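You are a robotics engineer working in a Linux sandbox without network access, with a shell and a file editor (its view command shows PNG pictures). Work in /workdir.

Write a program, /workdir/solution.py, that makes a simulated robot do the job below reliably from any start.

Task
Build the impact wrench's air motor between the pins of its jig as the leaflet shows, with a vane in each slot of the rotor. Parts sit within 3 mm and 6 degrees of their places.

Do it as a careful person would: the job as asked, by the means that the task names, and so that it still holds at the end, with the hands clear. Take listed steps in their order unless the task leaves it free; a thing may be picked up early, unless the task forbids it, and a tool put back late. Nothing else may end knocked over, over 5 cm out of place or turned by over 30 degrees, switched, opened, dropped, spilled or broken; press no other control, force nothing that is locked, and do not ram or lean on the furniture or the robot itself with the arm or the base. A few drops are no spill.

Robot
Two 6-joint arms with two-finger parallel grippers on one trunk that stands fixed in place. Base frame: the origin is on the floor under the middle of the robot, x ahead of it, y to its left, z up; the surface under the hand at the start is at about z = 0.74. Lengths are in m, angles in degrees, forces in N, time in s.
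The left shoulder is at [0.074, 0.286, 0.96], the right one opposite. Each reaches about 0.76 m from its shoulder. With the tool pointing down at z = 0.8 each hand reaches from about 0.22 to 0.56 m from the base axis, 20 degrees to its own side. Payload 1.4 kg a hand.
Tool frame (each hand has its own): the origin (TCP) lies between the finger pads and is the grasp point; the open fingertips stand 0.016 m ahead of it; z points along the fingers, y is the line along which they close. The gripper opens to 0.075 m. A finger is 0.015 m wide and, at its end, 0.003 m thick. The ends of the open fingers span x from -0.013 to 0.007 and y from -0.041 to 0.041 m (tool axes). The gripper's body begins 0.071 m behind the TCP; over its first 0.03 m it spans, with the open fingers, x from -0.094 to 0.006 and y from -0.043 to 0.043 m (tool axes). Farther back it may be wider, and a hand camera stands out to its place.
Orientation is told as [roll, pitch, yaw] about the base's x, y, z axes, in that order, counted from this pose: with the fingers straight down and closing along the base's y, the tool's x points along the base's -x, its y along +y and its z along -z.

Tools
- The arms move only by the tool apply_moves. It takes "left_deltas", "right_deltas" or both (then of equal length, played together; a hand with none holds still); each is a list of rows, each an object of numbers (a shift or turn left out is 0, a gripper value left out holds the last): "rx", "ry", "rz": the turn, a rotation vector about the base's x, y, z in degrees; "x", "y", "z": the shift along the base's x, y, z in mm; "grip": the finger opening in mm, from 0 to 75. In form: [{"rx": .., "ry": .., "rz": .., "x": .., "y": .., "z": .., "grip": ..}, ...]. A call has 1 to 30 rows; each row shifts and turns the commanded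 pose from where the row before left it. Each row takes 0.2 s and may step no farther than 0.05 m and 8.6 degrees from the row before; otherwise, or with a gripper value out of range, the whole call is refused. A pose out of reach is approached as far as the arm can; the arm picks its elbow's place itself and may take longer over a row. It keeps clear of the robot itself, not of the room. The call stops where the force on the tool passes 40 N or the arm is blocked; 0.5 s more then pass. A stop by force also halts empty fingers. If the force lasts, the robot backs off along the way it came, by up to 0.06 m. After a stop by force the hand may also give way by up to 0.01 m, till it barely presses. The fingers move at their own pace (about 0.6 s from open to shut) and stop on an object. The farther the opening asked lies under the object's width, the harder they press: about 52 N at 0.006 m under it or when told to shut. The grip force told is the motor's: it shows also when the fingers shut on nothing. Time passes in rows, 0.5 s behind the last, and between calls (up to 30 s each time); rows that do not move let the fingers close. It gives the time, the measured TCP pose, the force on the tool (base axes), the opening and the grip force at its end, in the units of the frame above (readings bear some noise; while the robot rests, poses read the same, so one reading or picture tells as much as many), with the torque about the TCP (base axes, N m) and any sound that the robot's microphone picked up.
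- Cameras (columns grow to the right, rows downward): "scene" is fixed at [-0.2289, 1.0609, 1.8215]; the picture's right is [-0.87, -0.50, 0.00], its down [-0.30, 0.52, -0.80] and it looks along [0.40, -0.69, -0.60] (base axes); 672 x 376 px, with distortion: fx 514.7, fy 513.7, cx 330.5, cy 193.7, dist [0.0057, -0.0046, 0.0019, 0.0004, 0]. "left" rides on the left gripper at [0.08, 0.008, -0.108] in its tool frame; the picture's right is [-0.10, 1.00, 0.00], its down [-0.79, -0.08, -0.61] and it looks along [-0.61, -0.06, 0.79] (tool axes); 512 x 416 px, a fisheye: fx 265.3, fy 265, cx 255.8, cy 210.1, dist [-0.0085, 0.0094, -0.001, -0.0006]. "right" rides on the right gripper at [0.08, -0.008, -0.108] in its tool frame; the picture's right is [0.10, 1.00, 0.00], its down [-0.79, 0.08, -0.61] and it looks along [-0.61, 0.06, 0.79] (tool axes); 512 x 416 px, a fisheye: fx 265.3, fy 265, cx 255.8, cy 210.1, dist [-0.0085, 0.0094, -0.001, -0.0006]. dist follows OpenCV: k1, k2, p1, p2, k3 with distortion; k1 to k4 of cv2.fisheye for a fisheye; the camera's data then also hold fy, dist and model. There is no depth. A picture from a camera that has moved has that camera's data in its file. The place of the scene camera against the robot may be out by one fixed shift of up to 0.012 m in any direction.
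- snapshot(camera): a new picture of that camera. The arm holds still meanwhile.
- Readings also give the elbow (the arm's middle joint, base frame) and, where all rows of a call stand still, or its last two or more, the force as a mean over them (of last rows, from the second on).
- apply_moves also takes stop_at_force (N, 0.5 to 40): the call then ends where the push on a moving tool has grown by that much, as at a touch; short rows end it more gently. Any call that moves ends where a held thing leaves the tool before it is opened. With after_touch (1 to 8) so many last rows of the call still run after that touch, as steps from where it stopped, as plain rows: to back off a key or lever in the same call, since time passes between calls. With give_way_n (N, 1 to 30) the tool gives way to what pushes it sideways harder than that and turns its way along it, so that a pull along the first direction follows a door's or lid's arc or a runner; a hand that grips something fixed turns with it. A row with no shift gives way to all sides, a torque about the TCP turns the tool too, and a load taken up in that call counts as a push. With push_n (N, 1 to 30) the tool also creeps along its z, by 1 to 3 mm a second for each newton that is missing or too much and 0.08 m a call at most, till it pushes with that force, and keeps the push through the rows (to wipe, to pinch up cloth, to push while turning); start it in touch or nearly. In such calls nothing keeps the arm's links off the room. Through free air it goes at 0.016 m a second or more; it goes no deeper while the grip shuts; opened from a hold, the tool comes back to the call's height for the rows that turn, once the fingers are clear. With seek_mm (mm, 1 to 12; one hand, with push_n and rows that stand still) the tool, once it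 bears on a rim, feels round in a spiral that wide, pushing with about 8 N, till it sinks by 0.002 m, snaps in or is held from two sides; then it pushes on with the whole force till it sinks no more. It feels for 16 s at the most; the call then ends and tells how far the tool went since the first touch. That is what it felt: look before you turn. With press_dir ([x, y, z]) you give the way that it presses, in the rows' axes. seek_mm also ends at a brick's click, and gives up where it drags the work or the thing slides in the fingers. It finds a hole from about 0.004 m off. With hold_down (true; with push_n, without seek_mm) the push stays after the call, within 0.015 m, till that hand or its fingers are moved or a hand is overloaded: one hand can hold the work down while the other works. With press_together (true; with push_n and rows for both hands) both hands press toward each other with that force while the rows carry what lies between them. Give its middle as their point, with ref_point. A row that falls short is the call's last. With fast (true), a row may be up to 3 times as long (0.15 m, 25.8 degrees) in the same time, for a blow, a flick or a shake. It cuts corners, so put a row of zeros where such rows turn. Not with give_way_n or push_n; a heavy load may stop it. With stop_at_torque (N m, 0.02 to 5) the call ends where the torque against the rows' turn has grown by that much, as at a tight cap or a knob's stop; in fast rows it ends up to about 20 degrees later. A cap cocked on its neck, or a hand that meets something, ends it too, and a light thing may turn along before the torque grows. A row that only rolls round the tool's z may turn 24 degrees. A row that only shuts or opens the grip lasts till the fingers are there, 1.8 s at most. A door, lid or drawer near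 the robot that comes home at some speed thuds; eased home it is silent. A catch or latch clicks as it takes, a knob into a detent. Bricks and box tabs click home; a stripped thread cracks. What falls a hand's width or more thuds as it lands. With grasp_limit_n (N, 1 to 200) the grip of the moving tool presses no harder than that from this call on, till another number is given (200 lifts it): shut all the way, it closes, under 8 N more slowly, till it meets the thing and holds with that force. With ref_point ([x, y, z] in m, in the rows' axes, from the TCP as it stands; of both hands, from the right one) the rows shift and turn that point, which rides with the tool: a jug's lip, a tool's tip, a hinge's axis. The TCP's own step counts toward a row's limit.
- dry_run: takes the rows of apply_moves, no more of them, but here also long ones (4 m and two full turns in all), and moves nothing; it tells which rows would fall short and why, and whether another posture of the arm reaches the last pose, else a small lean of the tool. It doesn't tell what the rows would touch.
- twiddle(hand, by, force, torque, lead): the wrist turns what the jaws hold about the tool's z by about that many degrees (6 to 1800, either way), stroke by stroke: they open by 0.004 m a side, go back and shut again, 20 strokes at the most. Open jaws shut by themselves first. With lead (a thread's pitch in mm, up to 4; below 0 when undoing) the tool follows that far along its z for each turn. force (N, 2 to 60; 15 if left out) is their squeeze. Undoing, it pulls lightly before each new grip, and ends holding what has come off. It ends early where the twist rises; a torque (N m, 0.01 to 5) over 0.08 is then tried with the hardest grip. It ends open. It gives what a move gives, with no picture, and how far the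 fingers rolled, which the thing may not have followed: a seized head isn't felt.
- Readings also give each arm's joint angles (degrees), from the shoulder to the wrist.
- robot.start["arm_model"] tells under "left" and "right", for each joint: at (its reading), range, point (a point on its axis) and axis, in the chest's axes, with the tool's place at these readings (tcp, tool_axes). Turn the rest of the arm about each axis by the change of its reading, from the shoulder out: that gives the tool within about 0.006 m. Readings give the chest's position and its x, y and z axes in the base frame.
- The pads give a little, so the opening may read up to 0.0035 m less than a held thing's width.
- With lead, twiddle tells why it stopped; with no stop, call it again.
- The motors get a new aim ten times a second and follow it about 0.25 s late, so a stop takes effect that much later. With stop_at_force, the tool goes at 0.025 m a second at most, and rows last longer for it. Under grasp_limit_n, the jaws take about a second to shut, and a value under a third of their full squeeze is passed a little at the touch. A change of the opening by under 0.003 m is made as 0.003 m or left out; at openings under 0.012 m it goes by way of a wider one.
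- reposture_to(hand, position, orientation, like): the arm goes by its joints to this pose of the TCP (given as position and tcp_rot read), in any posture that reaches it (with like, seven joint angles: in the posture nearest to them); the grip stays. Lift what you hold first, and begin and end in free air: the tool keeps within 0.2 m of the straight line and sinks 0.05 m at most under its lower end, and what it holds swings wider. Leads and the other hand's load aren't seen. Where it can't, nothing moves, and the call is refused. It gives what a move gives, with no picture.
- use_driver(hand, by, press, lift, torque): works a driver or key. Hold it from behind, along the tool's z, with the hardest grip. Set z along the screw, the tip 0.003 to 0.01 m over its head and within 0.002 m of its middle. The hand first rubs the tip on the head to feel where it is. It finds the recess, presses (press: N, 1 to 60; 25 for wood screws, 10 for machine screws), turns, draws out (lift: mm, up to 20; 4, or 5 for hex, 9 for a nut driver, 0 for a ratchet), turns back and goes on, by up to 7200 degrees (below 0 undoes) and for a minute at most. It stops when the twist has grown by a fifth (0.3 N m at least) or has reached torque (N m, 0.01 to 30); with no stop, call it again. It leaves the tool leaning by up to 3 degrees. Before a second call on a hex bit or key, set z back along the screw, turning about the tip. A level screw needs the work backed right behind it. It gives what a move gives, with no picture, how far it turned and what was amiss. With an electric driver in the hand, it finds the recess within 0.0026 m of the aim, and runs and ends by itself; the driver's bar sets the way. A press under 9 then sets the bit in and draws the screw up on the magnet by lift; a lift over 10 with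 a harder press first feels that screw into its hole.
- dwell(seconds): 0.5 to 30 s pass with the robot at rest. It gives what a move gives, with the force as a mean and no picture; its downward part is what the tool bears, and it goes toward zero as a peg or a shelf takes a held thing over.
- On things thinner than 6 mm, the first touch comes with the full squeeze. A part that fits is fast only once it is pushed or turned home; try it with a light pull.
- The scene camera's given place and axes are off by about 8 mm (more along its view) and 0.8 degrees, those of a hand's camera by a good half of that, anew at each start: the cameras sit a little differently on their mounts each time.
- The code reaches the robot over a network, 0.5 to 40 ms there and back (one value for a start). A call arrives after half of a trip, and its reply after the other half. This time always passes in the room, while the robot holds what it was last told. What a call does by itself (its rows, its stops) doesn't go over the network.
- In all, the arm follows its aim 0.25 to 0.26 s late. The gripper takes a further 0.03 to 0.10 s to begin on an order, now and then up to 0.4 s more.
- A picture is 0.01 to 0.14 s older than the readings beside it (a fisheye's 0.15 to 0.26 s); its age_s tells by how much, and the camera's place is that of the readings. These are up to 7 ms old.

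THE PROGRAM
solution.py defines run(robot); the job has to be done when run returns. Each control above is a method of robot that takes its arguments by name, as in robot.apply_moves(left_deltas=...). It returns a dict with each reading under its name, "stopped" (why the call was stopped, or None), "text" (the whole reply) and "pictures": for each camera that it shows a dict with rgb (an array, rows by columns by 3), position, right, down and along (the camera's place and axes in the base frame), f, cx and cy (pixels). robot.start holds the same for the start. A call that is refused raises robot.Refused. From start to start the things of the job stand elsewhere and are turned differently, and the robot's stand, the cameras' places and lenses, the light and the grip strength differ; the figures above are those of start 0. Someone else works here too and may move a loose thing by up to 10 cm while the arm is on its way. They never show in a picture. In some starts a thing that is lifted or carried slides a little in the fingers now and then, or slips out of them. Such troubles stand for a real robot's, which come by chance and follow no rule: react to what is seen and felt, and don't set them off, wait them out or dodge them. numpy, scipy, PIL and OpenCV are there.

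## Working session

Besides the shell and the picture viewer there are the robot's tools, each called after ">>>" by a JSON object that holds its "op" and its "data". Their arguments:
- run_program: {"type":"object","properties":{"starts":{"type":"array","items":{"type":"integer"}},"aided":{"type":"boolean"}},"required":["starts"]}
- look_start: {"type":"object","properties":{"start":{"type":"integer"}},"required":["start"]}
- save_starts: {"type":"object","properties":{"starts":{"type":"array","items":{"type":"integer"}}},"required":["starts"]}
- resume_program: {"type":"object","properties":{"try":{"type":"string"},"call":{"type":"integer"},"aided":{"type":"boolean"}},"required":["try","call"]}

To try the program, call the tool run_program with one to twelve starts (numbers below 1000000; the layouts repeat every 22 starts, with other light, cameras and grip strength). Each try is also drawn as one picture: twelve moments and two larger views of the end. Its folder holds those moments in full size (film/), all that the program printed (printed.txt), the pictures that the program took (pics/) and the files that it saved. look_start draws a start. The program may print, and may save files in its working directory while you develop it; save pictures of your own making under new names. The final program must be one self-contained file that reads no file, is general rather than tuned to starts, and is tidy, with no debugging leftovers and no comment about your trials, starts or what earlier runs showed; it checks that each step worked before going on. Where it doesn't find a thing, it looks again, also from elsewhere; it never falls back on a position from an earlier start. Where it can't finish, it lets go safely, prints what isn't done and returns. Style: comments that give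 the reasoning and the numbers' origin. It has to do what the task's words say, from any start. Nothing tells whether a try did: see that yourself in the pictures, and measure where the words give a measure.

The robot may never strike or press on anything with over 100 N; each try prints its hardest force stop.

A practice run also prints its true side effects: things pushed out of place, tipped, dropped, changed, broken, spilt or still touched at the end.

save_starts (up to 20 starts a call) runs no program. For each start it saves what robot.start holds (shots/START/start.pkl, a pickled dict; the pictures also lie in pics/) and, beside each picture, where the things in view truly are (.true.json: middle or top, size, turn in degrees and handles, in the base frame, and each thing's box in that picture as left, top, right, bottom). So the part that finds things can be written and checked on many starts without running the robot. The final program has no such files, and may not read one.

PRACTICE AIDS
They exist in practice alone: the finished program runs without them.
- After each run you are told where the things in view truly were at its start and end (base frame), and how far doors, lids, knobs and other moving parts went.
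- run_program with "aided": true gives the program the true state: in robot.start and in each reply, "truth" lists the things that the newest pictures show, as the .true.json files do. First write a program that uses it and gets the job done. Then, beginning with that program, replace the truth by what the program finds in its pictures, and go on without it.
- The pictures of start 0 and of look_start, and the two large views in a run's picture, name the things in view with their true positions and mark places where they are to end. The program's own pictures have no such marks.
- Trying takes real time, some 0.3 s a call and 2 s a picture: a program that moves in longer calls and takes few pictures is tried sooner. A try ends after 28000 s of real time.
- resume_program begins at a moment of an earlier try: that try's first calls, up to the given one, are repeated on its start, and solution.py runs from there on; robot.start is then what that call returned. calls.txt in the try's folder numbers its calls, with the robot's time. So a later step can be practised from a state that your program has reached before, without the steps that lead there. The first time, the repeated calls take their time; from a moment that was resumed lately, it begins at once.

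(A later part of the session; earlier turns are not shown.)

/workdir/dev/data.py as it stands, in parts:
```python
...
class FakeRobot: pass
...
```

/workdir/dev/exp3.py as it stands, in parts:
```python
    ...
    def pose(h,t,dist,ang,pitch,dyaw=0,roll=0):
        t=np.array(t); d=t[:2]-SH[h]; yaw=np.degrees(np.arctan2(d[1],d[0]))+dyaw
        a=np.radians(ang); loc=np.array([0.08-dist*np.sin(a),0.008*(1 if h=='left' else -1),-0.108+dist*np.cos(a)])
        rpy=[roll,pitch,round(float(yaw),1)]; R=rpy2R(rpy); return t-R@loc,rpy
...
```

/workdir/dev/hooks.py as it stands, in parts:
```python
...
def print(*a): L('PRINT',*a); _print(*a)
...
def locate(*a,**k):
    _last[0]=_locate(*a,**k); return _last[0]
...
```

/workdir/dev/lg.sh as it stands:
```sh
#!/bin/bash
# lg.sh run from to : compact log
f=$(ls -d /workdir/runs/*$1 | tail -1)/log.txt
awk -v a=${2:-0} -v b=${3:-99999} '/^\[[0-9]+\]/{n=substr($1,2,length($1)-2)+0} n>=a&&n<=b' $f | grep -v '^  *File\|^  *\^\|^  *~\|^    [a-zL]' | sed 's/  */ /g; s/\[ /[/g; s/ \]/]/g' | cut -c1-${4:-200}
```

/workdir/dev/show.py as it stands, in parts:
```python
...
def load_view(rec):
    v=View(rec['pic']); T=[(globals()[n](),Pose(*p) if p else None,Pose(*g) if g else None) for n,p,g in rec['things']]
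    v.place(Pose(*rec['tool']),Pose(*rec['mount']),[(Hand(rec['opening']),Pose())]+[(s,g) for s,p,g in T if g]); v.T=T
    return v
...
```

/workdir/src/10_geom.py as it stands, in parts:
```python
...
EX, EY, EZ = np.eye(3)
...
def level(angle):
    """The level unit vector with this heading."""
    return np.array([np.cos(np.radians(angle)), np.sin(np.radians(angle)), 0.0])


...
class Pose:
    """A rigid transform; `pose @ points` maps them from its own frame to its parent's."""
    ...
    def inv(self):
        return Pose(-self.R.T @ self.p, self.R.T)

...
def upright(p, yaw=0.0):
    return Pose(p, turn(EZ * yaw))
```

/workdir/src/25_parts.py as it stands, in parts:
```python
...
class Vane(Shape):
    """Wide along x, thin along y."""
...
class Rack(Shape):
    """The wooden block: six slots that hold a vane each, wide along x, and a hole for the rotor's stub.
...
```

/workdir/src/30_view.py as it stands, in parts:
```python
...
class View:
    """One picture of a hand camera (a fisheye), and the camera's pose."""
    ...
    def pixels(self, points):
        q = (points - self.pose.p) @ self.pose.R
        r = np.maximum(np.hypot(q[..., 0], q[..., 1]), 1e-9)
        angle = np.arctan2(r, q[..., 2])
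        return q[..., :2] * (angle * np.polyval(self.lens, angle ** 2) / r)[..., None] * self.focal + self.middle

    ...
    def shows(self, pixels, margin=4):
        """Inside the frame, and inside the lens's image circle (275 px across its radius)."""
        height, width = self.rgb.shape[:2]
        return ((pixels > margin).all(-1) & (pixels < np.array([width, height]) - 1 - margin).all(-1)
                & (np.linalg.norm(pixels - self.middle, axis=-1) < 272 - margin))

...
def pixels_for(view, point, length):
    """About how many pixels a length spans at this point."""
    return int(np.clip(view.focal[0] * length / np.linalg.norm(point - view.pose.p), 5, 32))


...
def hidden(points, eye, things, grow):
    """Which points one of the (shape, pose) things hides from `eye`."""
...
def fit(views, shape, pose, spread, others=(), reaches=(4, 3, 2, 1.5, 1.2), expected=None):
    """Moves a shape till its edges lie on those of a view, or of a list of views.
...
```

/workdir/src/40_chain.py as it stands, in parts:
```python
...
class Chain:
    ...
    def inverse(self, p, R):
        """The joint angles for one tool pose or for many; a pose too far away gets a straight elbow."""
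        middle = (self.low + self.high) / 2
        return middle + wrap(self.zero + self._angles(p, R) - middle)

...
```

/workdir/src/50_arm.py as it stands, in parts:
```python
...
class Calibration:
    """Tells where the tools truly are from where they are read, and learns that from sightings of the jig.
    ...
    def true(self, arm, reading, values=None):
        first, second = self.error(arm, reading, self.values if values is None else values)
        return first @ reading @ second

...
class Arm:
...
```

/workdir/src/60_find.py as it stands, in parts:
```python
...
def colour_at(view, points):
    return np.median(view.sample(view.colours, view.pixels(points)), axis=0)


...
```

View /workdir/runs/021_start0/film.png

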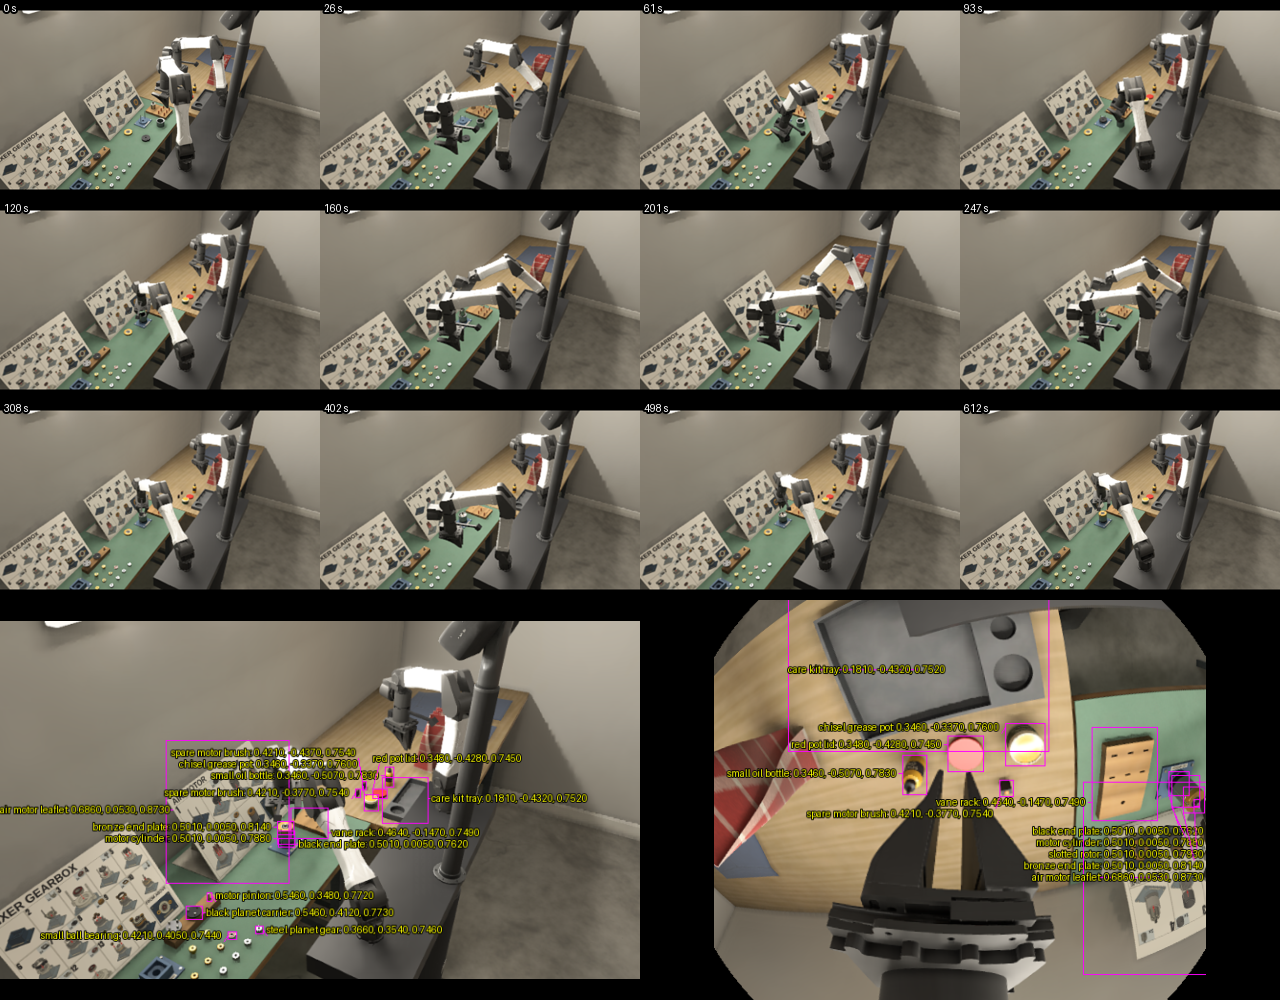

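```bash
cd /workdir; dev/lg.sh 021_start0 185 330 | grep -v 'look\|see vane' | sed 's/corr.*held/held/; s/corr.*open/open/' | cut -c1-120
```

```text
[185] >> let_go
[189] see rotor True 0.73/170 [-0.7 -0.5 27.9] y-149.3 t0.0 moved [-0.6 0.3 0.1 -0. -0. -0.]
[189] plan vane right merit 65 pick yaw 88 lean 30 set yaw 31 lean 30 goal [10. 5.9 52.9] y-149.3 t0.0 0.2s
[189] >> close_on
[204] grip 0.66/55 [-0.5 0.1 -0.9 -0.1 0. -0.]
[204] >> align [-15.1 0. 43.] y0.0 t0.0
[207] grip 0.54/24 [0. 0.2 0. 0.1 -0. -0.]
[207] see rotor True 0.76/150 [-0.6 -0.5 27.9] y-149.2 t0.0 moved [0.1 -0.1 -0. 0. 0. 0.]
[207] miss [0.3 -2. 0.4 0.7 0.2 -0.2]
[210] grip 0.54/25 [0. 0.1 0. 0. -0. -0.]
[210] see rotor True 0.75/151 [-0.4 -0.6 28.] y-150.2 t0.1 moved [0.2 -0. 0.1 0. -0. -0.9]
[210] miss [0. -0.2 -0.2 -0.1 0.1 1.1]
[210] >> lower [-15.1 0. 33.] y0.0 t0.0
[213] grip 0.00/0 [0. 0. 0. 0. 0. 0.]
[213] see rotor True 0.71/170 [-0.5 -0.9 28.] y-149.6 t0.0 moved [-0.1 -0.3 -0. -0.1 -0. 0.6]
[213] miss [-0.4 -0.1 -0.7 -0.6 0.2 -0.6]
[213] << lower -0.7
[213] >> lower [-12.4 0. 25.] y0.0 t0.0
[216] grip 0.00/0 [0. 0. 0. 0. 0. 0.]
[216] see rotor True 0.65/150 [-0.1 -0.8 28.] y-150.9 t0.0 moved [0.4 0.1 0.1 0. -0. -1.4]
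[216] miss [0.5 -0.6 -0.9 -0.5 0.1 1.2]
[216] << lower -0.9
[216] >> let_go
[220] see rotor True 0.77/153 [-0.3 -0.6 28.] y-150.9 t0.0 moved [-0.2 0.2 -0.1 0. 0. 0.]
[220] plan vane left merit 68 pick yaw -92 lean 26 set yaw -30 lean 25 goal [10.5 -6.8 53.] y-30.0 t0.0 3.4s
[220] plan rotor left merit 58 pick yaw -56 lean 20 set yaw 5 lean 20 goal [-0.3 -0.6 28.] y-90.0 t0.0 0.2s
[220] >> close_on
[225] see rotor True 0.68/151 [-0.4 0.4 27.9] y-150.5 t0.0 moved [-0.1 1. -0. -0. 0. 0.4]
[228] see rotor True 0.70/160 [-0.4 0.1 28.] y-150.8 t0.0 moved [0. -0.2 0.1 -0. -0. -0.3]
[231] see rotor True 0.61/159 [-0.2 -0.3 28.] y-149.2 t0.1 moved [0.2 -0.5 0. -0. 0. 1.7]
[234] see rotor True 0.61/154 [-0.1 -0.3 28.1] y-148.7 t0.1 moved [0.1 0. 0. -0. 0. 0.5]
[237] see rotor True 0.59/142 [-0.2 -0.4 28.] y-148.7 t0.0 moved [-0.1 -0.1 -0.1 0. -0. -0.]
[239] >> let_go
[243] see rotor True 0.60/150 [-1. -0.1 27.9] y-90.9 t0.0 moved [-1.4 -0.2 -0.2 0. 0.1 -3.2]
[243] plan vane left merit 68 pick yaw -92 lean 26 set yaw -31 lean 25 goal [9.6 -6.5 52.9] y-30.9 t0.0 0.2s
[243] >> close_on
[264] grip 0.46/60 [-1.1 -0.3 -2.4 -0. 0. 0.]
[264] >> align [7.5 13. 43.] y60.0 t0.0
[267] grip 0.40/35 [0. 0. 0. 0. 0. 0.]
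[267] see rotor True 0.64/157 [-0.3 -0.3 28.1] y-88.6 t0.0 moved [0.7 -0.2 0.2 -0. -0.1 2.3]
[267] miss [-1.2 1.4 1.5 -0.3 -0.4 -1.7]
[270] grip 0.46/30 [0. -0.2 0. -0. 0. 0.]
[270] see rotor True 0.63/175 [-0.5 -0.4 28.2] y-88.6 t0.0 moved [-0.1 -0.1 0.1 -0. 0. 0.]
[270] miss [0.6 -1.5 -2.1 -0. 0.2 -0.3]
[273] grip 0.49/31 [-0. -0. -0. 0.1 0. 0.]
[273] see rotor True 0.63/176 [-0.4 -0.4 28.1] y-88.7 t0.0 moved [0.1 -0. -0.1 0. 0. -0.1]
[273] miss [-1.2 1.4 0.5 0. -0. 0.1]
[276] grip 0.49/29 [-0. -0. -0. 0.1 0. 0.]
[276] see rotor True 0.65/163 [-0.5 -0.4 28.2] y-88.6 t0.0 moved [-0.1 -0. 0.1 -0. -0. 0.1]
[276] miss [0.4 -0.1 -1.7 0.1 0.1 -0.1]
[276] >> lower [7.5 13. 33.] y60.0 t0.0
[279] grip 0.51/14 [0. 0. 0. 0. 0. 0.]
[279] see rotor True 0.64/159 [-0.2 -0.6 28.2] y-88.2 t0.0 moved [0.2 -0.2 -0. -0. -0. 0.4]
[279] miss [-0.5 -1. 0.5 0.1 0.1 -0.6]
[279] << lower 0.5
[279] >> lower [6.2 10.7 25.] y60.0 t0.0
[282] grip 0.00/0 [0. 0. 0. 0. 0. 0.]
[282] see rotor True 0.61/175 [-0.4 -0.1 28.1] y-87.9 t0.1 moved [-0.1 0.5 -0.1 -0. -0. 0.3]
[282] miss [0.4 -1.1 0.1 -0.2 -0.4 -0.6]
[282] << lower 0.1
[282] >> let_go
[286] see rotor True 0.64/156 [-0.3 -0.4 28.2] y-88.1 t0.0 moved [0. -0.3 0.1 0. 0. -0.2]
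[286] plan vane right merit 65 pick yaw 89 lean 29 set yaw 30 lean 30 goal [10.4 5.8 53.2] y-150.0 t0.0 2.5s
[286] plan rotor left merit 54 pick yaw -95 lean 30 set yaw 24 lean 30 goal [-0.3 -0.4 28.2] y30.0 t0.0 0.2s
[286] >> close_on
[290] see rotor True 0.67/164 [-0.2 0.5 28.] y-90.7 t0.0 moved [0.1 0.9 -0.2 -0. 0. -2.7]
[293] see rotor True 0.65/140 [0.3 0. 28.1] y-88.4 t0.1 moved [0.5 -0.5 0. -0. 0. 2.4]
[296] see rotor True 0.72/147 [-0.2 0.5 28.1] y-90.5 t0.1 moved [-0.5 0.4 -0. 0. -0. -2.2]
[299] see rotor True 0.67/132 [0.1 -0. 28.] y-88.5 t0.0 moved [0.4 -0.5 -0.1 0. 0. 2.1]
[302] see rotor True 0.70/148 [-0.3 0.4 28.] y-90.4 t0.0 moved [-0.4 0.4 0. 0. -0. -1.9]
[305] >> let_go
[309] see rotor True 0.64/150 [-0.4 -0.4 28.] y29.6 t0.1 moved [-0.2 -0.8 -0. -0. -0. 2.]
[309] plan vane right merit 65 pick yaw 89 lean 29 set yaw 30 lean 30 goal [10.4 5.7 53.] y-150.4 t0.0 0.2s
[309] >> close_on
[325] grip 0.56/57 [-0.8 0.3 -1.4 0. 0. -0.]
[325] >> align [15.1 0. 43.] y-180.0 t0.0
[328] grip 0.51/30 [-0. 0.1 -0. -0.1 0. -0.]
[328] see rotor True 0.78/163 [-0.3 -0.8 28.] y29.0 t0.0 moved [0.1 -0.4 0. -0. -0. -0.6]
[328] miss [-0.5 -2.1 1.7 0.3 0.3 0.9]
```

```bash
cd /workdir && for r in 021_start0 021_start13; do dev/lg.sh $r | grep -A3 'let_go' | grep 'see rotor' | cut -d' ' -f1 | tr -d '[]' | tr '\n' ','; echo; dev/lg.sh $r | grep 'plan vane\|plan rotor' | cut -c1-70 | awk '{print $1,$3,$4,$9,$11,$14,$16}' | tr '\n' ';'; echo; done; dev/lg.sh 021_start13 | grep '<< lower' | awk '{printf "%s ",$4}'; echo;  dev/lg.sh 021_start0 | grep '<< lower' | awk '{printf "%s ",$4}'; tail -1 runs/021_start0/log.txt
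```

```text
136,173,189,220,243,286,309,341,388,410,450,
[89] rotor right 68 30 9 30;[136] vane right 89 30 30 30;[136] vane right 89 30 29 30;[173] vane right 88 30 30 30;[173] rotor right 67 25 8 25;[189] vane right 88 30 31 30;[220] vane left -92 26 -30 25;[220] rotor left -56 20 5 20;[243] vane left -92 26 -31 25;[286] vane right 89 29 30 30;[286] rotor left -95 30 24 30;[309] vane right 89 29 30 30;[341] vane left -92 26 -30 25;[341] vane left -92 26 -31 25;[388] vane left -90 26 -30 25;[388] rotor left -59 20 2 20;[410] vane left -90 26 -31 25;
184,206,243,265,299,318,355,374,408,424,461,480,511,
[132] rotor right 12 36 36 35;[184] vane right -83 40 30 40;[184] rotor right 57 35 28 35;[206] vane right -83 40 28 40;[243] vane right -83 35 30 35;[243] rotor right 58 40 -0 40;[265] vane right -83 35 31 35;[299] vane right 97 40 30 40;[299] rotor right 72 45 10 45;[318] vane right 97 35 32 35;[355] vane right 96 40 30 40;[355] rotor right 64 40 3 40;[374] vane right 96 40 31 40;[408] vane right 96 35 20 35;[408] rotor right 69 40 -3 40;[424] vane right 96 40 20 40;[461] vane right 97 35 30 35;[461] rotor right 54 35 4 35;[480] vane right 97 35 30 35;
0.1 -0.5 5.3 5.1 5.0 1.2 3.7 0.4 -0.6 2.4 -0.1 0.7 0.1 -0.8 -3.2 -1.7 0.6 0.6 2.8 -0.7 -0.1 -1.5 -0.7 -1.7 2.9 2.4 
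-2.6 -0.1 -1.9 0.9 0.1 0.5 -0.4 1.1 0.1 -0.3 -0.7 -0.9 0.5 0.1 -0.3 -2.1 1.8 -0.1 3.4 1.0 -0.7 1.5 [490] cpu 67
```

```bash
cd /workdir && python dev/show.py 021_start0 4 310 220,243,309,410 Rotor+Cylinder nomarks && cp tmp/a.png tmp/b.png && python dev/show.py 021_start13 4 310 265,374,480,511 Rotor+Cylinder nomarks && cat > dev/stack.py <<'E'
import cv2,numpy as np,sys
ims=[cv2.imread('/workdir/tmp/'+n+'.png') for n in sys.argv[1:]]
w=max(a.shape[1] for a in ims); cv2.imwrite('/workdir/tmp/a.png',np.vstack([np.pad(x,((0,0),(0,w-x.shape[1]),(0,0))) for x in ims]))
E
python dev/stack.py b a
```

```text
(no output)
```

View /workdir/tmp/a.png

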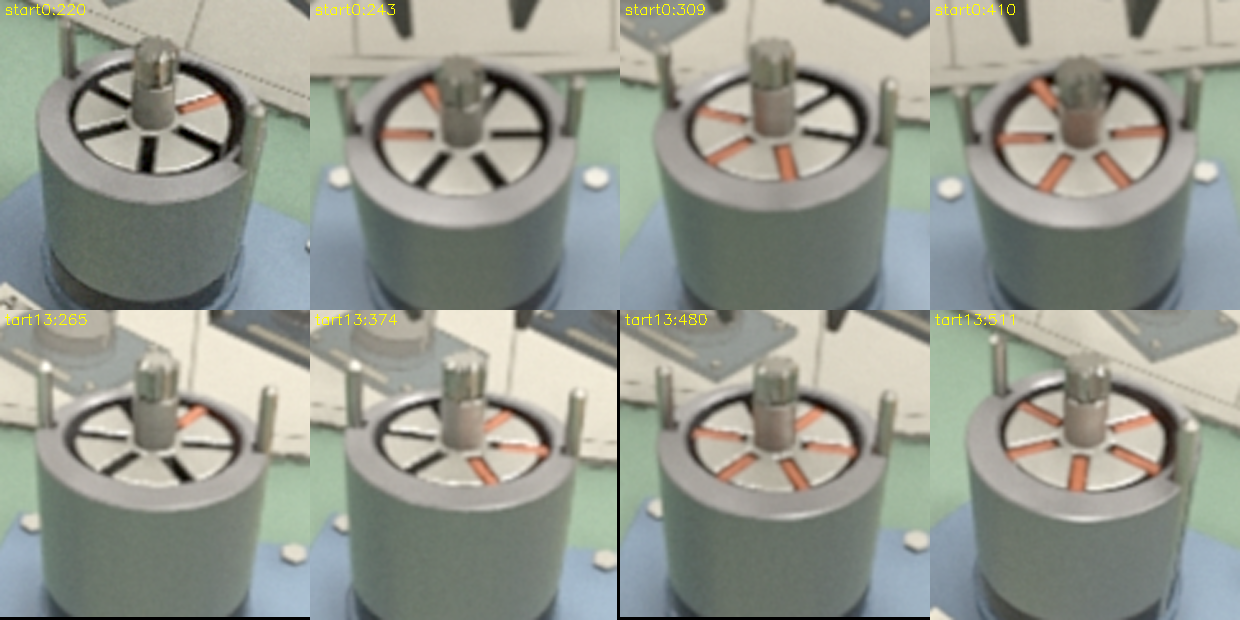

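```bash
cd /workdir
python - <<'E'
import json,glob
f=sorted(glob.glob('/workdir/shots/*/*right*.true.json')+glob.glob('/workdir/shots/*/pics/*right*.true.json'))[0]
t=json.load(open(f)); print(f, type(t)); print(json.dumps(t)[:1100])
E
cat dev/data.py; cat tmp/r1.py; cat tmp/p1.py
```

```text
/workdir/shots/0/pics/000_right.true.json <class 'dict'>
{"time_s": 0.0, "things": [{"name": "black end plate", "centre": [0.399, 0.132, 0.746], "size": [0.054, 0.054, 0.012], "yaw": -38.0, "tilt": 0, "foot_top_z": [0.74, 0.752], "box": [448, 160, 474, 190]}, {"name": "motor cylinder", "centre": [0.384, -0.029, 0.76], "size": [0.054, 0.054, 0.04], "yaw": -17.0, "tilt": 0, "foot_top_z": [0.74, 0.78], "box": [380, 135, 423, 180]}, {"name": "slotted rotor", "centre": [0.511, -0.147, 0.783], "size": [0.036, 0.036, 0.072], "yaw": -91.0, "tilt": 0, "foot_top_z": [0.747, 0.819], "box": [303, 209, 312, 238]}, {"name": "bronze end plate", "centre": [0.528, 0.141, 0.746], "size": [0.054, 0.054, 0.012], "yaw": -145.0, "tilt": 0, "foot_top_z": [0.74, 0.752], "box": [426, 218, 450, 241]}, {"name": "fibre vane", "centre": [0.401, -0.111, 0.764], "size": [0.011, 0.003, 0.04], "yaw": -91.0, "tilt": 0, "foot_top_z": [0.744, 0.784], "box": [348, 157, 361, 167]}, {"name": "fibre vane", "centre": [0.446, -0.111, 0.764], "size": [0.011, 0.003, 0.04], "yaw": -91.0, "tilt": 0, "foot_top_z": [0.744, 0.784], "box": [341, 184, 352, 194]}, {"name": "fibre vane", "ce
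def survey(S):
    st,L=pickle.load(open(glob.glob(f'/workdir/runs/01[01]_start{S}/log.pkl')[0],'rb'))
    return st,L
def truth_of(s):
    t=s['truth']; return t['things'] if isinstance(t,dict) else t
class FakeRobot: pass
def survey_views(S):
    """calibrated views of the survey, truth in the jig frame"""
    st,L=survey(S); rb=FakeRobot(); rb.start=st
    cal=Calibration(); A={h:Arm(rb,h,cal) for h in('left','right')}
    bp,bR,cal.values,cal.covariance,M=pickle.load(open('/workdir/tmp/cal.pkl','rb'))[S]; cal.base=Pose(bp,bR)
    base=cal.base.moved(cal.values[:3],cal.values[3:6]); views=[]; T={}
    for h,s in L:
        a=A[h]; a.mount=Pose(*M[h]); v=View(s['pictures'][h]); v.place(cal.true(a,v.told@a.told_mount.inv()),a.mount,[(Hand(75),Pose())]); v.side=h; views.append(v)
        for t in truth_of(s): T[(t['name'],tuple(t['centre']))]=dict(t,p=base@(1000*np.array(t['centre'])))
    return views,list(T.values()),base
import sys; sys.argv=sys.argv[:1]+['x']+sys.argv[1:]; __name__='x'
exec(open('/workdir/dev/show.py').read())
import time
MID={7:(89,-146),9:(65,-129),14:(68,-152),17:(80,-152),18:(45,-149)}
ims=[]
for S,ns in ((7,(29,44)),(7,(41,44)),(14,(29,35)),(14,(35,38)),(17,(29,32)),(18,(32,49)),(18,(32,52)),(18,(46,52))):
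    V=pickle.load(open(f'runs/012_start{S}/views.pkl','rb'))
    vs=[load_view(V[n]) for n in ns]; known=[(s,p) for s,p,g in vs[0].T if p and not isinstance(s,Rotor)]; sh=Rotor(); t0=time.time()
    for d in ((-18,0),(0,6)):
        sp=Pose(np.r_[np.array(MID[S])+d,0]); f=find_fallen_rotor(vs,sh,sp,known)
        print(S,ns,'%.2f'%(f.score),(f.pose@(EZ*20)).round(),'tilt %.0f way %.0f'%(f.pose.tilt,heading(f.pose.R[:,2])),[(round(heading(a)),round(57*a[2])) for a in grain(vs,sp.p+EZ*18,2)],end=' | ')
    print('%.1fs'%(time.time()-t0))
exec(open('/workdir/dev/offline.py').read())
import time
for S in range(44+int(sys.argv[1]),66,2):
    j=offline_job(S); out=[]; t0=time.process_time()
    for ring,h in((j.black,Jig.SEAT),(j.cylinder,ON_BLACK),(j.rotor,ON_BLACK),(j.bronze,ON_CYLINDER)):
        if not ring.pose: out.append('nopose'.ljust(22)); ring.pose=upright(EZ*h); continue
        if ring is j.rotor: goals=[upright(EZ*h,y) for y in range(0,360,10)]; g=shaft_grasps(ring.pose)
        else: goals=[upright(EZ*h,y) for y in range(-90,270,ring.shape.SYMMETRY)]; g=ring_grasps(ring.shape)
        m=j.plan(ring,g,goals); out.append(tell(m)); ring.pose=goals[0]
    print(S%22,'%3.0f %4.0f'%tuple(j.base.inv().p[:2]),' | '.join(out),'%.0fs'%(time.process_time()-t0),flush=True)
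```

```bash
cd /workdir && dev/lg.sh 021_start0 264 282 | grep look | sed 's/held.*//' ; dev/lg.sh 021_start0 288 302 | grep look; cat > tmp/j1.py <<'E'
import sys; sys.argv=sys.argv[:1]+['x']; __name__='x'
exec(open('/workdir/dev/show.py').read())
st=pickle.load(open('/workdir/shots/0/start.pkl','rb')); rb=FakeRobot(); rb.start=st; cal=Calibration()
A={h:Arm(rb,h,cal) for h in('left','right')}
V=pickle.load(open('/workdir/runs/021_start0/views.pkl','rb'))
for n in (207,267,293,328):
    r=V[n]; a=A[r['side']]; v=View(r['pic']); rd=v.told@a.told_mount.inv()
    j=a.chain.inverse(rd.p,rd.R); print(n,r['side'],j,a.chain.inverse(rd.p+EZ*10,rd.R)-j)
E
python tmp/j1.py; for r in 021_start0 021_start13; do dev/lg.sh $r | grep '>> align\|miss\|>> lower' | awk '/align/{printf "\n%s ",$1; on=1; next} /lower/{on=0} on{gsub(/[][]/,""); printf "(%s %s %s) ",$3,$4,$5}'; done
```

```text
[264] look left A tool [12.2 -10. 139.4] corr [1. -1.6 0.3 0.5 0.5 -0.2] lag [-0.8 -0.4 0.4] open 1.9 F [-1. -0.6 1.3] 
[267] look left A tool [12.5 -5.2 115.7] corr [1.1 0.3 0.6 0.1 0.3 0.] lag [-0.6 0.2 2.] open 1.9 F [-1.4 1. 0.4] 
[270] look left A tool [13. -8.9 112.1] corr [1. 0.1 0.2 0.1 0.3 0.] lag [-0.6 -1.2 0.3] open 1.9 F [-3.3 2.5 -0.3] 
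[273] look left A tool [12.7 -5.5 114.7] corr [1. 0.4 0.4 0.1 0.3 -0.1] lag [-1. 0.3 0.6] open 1.9 F [2.6 0.2 0.5] 
[276] look left A tool [13.4 -7.8 112.5] corr [1.2 -0.2 -0.1 0.3 0.4 0.1] lag [-0.9 0.5 -0.5] open 1.9 F [1.4 -0.6 -0.1] 
[279] look left A tool [12.5 -8.2 104.7] corr [0.4 -1.3 0.1 0.3 0.5 -0.1] lag [-0.6 0.7 -0.2] open 1.9 F [1.9 -0.5 0.5] 
[282] look left A tool [10.5 -6.6 96.2] corr [0.1 0. 0.1 -0.1 0.2 -0.1] lag [-0.2 -0.1 -0.8] open 1.9 F [-0.9 1.9 0.2] 
[290] look left A tool [-0.2 4.1 118.1] corr [0.4 -0.9 -0.4 0.7 0. 0.] lag [-1. -0.1 -1.2] open 33.8 F [0.6 0.4 -0.3] 
[293] look left A tool [0.9 6.2 102.2] corr [0.2 -1.1 0.4 0.5 -0.1 0.1] lag [-0.3 0.3 0.7] open 33.8 F [-0.2 1. 1.7] 
[296] look left A tool [1. 7.5 88.] corr [1.1 1.4 -0.5 0.4 -0.1 0.3] lag [-0.9 -0.3 -0.] open 33.8 F [3. -0.6 0.2] 
[299] look left A tool [0.7 5.7 91.8] corr [1.3 0.9 0.1 0.5 -0.2 0.3] lag [-0.8 -0. 1.6] open 33.8 F [-3.1 1.9 0.7] 
[302] look left A tool [0.3 5.7 87.3] corr [1.2 1.1 -0.3 0.5 -0.1 0.2] lag [-1. -0. -0.3] open 33.8 F [4. -1. 0.4] 
207 right [35.99 46.47 70.16 30.05 92.48  4.31] [ 0.   -0.54 -1.36  1.9   0.    0.  ]
267 left [-33.43  52.08  58.97  42.76 -89.66  -3.19] [ 0.   -0.34 -1.66  2.    0.    0.  ]
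293 left [-27.91  56.87  52.62  57.95 -59.68  65.36] [ 0.   -0.29 -1.73  2.02  0.    0.  ]
328 right [35.66 46.42 69.79 30.35 91.95  4.35] [ 0.   -0.53 -1.39  1.91  0.    0.  ]

[45] (-0. -0.6 0.6) 
[73] (-1.8 0.4 0.9) (0.7 0.1 0.6) 
[105] (-0.6 -1.4 -1.5) (0.2 0.5 1.9) (-0.7 -0.1 0.) 
[120] (0.2 0.6 -1.1) (0. 0.6 1.1) 
[157] (0. -2. -0.4) (0.2 -0.2 1.2) 
[204] (0.3 -2. 0.4) (0. -0.2 -0.2) 
[264] (-1.2 1.4 1.5) (0.6 -1.5 -2.1) (-1.2 1.4 0.5) (0.4 -0.1 -1.7) 
[325] (-0.5 -2.1 1.7) (0.1 0. 0.1) 
[363] (-0. 1.4 -1.) (0.5 -0.4 -1.1) (0.1 -0.5 2.2) (-0.4 0.5 -0.6) (0.3 -0.1 -0.4) 
[431] (-0.3 -1.5 -0.8) (-0.3 0.4 -0.8) (-0.7 -0.2 -0.5) 
[468] (-0.1 1.1 -1.9) (0.7 -1.8 1.3) (-0.1 1. -2.1) (0.1 -0.1 1.7) 
[44] (-3.1 -1.2 -0.8) (-0.5 1. 2.2) (0.4 -0.8 -0.3) 
[84] (-2.6 -2. -1.2) (0.4 0.8 0.7) (-0.6 -0.9 -0.5) (1.1 0. -2.4) (-0.9 0.2 1.8) 
[106] (-0.2 0.7 1.4) (-0. -0.8 -0.2) (-0.5 0.7 0.8) 
[153] (-0.7 -0.7 -3.) (-0.6 -0.3 0.4) 
[165] (1.3 1.2 -0.2) (0.3 -0.7 0.9) (0.2 -0.1 1.4) 
[224] (1.1 2.9 -0.7) (-0. 0.4 1.) (-0.3 0.2 -1.6) 
[283] (4.5 3.4 5.8) (-0.2 0.2 -0.2) 
[336] (-1. -1.2 -0.2) (-0.8 0. 2.3) (0.5 -0.1 -1.3) 
[392] (-1.5 -3.5 -0.3) (0.6 0.1 -0.7) 
[442] (0.5 -1.4 -0.8) (-1.7 -0.2 2.1) (0.9 -0.1 0.2) 
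[495] (-1.6 -2.7 1.4) (0.2 -0.3 -0.) 
[530] (-2.2 2.9 2.) (0. -0.7 -2.3) (-0.3 -0.3 0.4) 
```

```bash
cd /workdir && cat > tmp/s1.py <<'E'
import sys; sys.argv=sys.argv[:1]+['x']; __name__='x'
exec(open('/workdir/dev/show.py').read())
# seated scores for present/absent parts; slot colours; rack vane presence
H={BlackPlate:16,Cylinder:28,Rotor:28,BronzePlate:68}
res={}; slots=[]; rk={0:[],1:[]}
for run in ('021_start0','021_start13'):
    V=pickle.load(open(f'/workdir/runs/{run}/views.pkl','rb'))
    for n,rec in V.items():
        v=load_view(rec)
        if any(g for s,p,g in v.T): continue
        known=[(s,p) for s,p,g in v.T if p]
        injig=[type(s) for s,p in known if type(s) in H and np.linalg.norm(p.p[:2])<3]
        if np.linalg.norm(v.tool.p[:2])<40:
            order=[BlackPlate,Cylinder,Rotor,BronzePlate]; k=len(injig)
            for cls,there in ([(order[k-1],1)] if k else [])+([(order[k],0)] if k<4 else []):
                if cls is Rotor and there and n%3: continue
                if cls is BronzePlate and not there and n%3: continue
                oth=[(s,p) for s,p in known if type(s) is not cls]
                f=locate(v,cls(),[upright(EZ*H[cls],-90)],[1,1,.4,.2,.2,4],oth,pixels_for(v,EZ*H[cls],4.5))
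                res.setdefault((cls.__name__,there),[]).append('%.2f'%f.score)
            if k==3:
                rp=[p for s,p in known if isinstance(s,Rotor)][0]
                for a in range(0,360,60):
                    pts=rp@(np.outer(np.arange(9,17.),level(a))+EZ*40)
                    ok=~hidden(pts+EZ*.5,v.pose.p,v.hand+known,0.3)&v.shows(v.pixels(pts))
                    if ok.sum()>=5: slots.append(colour_at(v,pts[ok]))
        rack=[p for s,p in known if isinstance(s,Rack)][0]
        if np.linalg.norm((v.tool.p-rack.p)[:2])<90 and v.tool.p[2]>70 and k>=3:
            vs=[p for s,p,g in v.T if isinstance(s,Vane)]
            for slot,p in zip(Rack.SLOTS,vs):
                oth=[(s,q) for s,q in known if q is not p]
                f=fit(v,Vane(),rack@Pose(slot),[.7,.7,.7,.5,.5,1],oth,(2,1.5,1.2))
                rk[int(p is not None)].append('%.2f/%d'%(f.score,f.count))
for k,x in res.items(): print(k,*x)
s=np.array(slots); print(np.histogram(s[:,0],np.arange(-.2,1.3,.1))); print(s[s[:,0]<.4].mean(0),s[s[:,0]>.4].mean(0),s[s[:,0]<.4].std(0),s[s[:,0]>.4].std(0))
for k,x in rk.items(): print(k,*x)
E
python tmp/s1.py
```

```text
('BlackPlate', 1) 0.59 0.61
('Cylinder', 0) 0.15 0.19
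('Cylinder', 1) 0.82 0.73
('Rotor', 0) 0.17 0.17
('Rotor', 1) 0.80 0.81 0.76 0.73 0.65 0.71 0.26 0.62 0.61 0.59 0.64 0.76 0.60 0.70 0.51 0.68 0.69 0.69 0.69 0.74 0.72 0.71 0.71 0.77
('BronzePlate', 0) 0.12 0.12 0.15 0.13 0.13 0.12 0.10 0.11 0.11 0.12 0.11 0.14 0.12 0.09 0.16 0.12 0.12 0.16 0.12 0.12 0.15 0.14 0.13 0.15
('BronzePlate', 1) 0.54 0.53
(array([  0,   0,   0,   4, 163,   7,  18,  33,  54,  30,   4,   0,   0,   0]), array([-0.2, -0.1,  0. ,  0.1,  0.2,  0.3,  0.4,  0.5,  0.6,  0.7,  0.8,  0.9,  1. ,  1.1,  1.2]))
[ 0.24  0.04 -1.33] [ 0.63 -0.06 -0.5 ] [0.03 0.04 0.52] [0.1  0.06 0.19]
0 0.00/53 0.00/43 0.01/53 0.00/53 0.00/53 0.01/53 0.00/53 0.00/53 0.01/47 0.04/53 0.00/46 0.00/53 0.00/53 0.00/46 0.00/53 0.00/53 0.00/53 0.00/53 0.00/53 0.00/53 0.02/53 0.00/49 0.00/47 0.00/53 0.00/53 0.00/53 0.00/53 0.00/53 0.07/53 0.01/53
1 0.10/53 0.48/53 0.45/48 0.35/53 0.58/34 0.41/53 0.70/53 0.77/53 0.74/41 0.70/53 0.86/36 0.30/52 0.37/53 0.63/53 0.40/53 0.72/62 0.08/53 0.48/38 0.38/53 0.39/53 0.49/53 0.00/44 0.00/53 0.00/50 0.04/53 0.00/51 0.00/53 0.55/46 0.58/53 0.65/53 0.76/47 0.69/53 0.30/53 0.45/53 0.55/41 0.38/53 0.16/53 0.00/53 0.30/35 0.65/51 0.75/53 0.62/53
```

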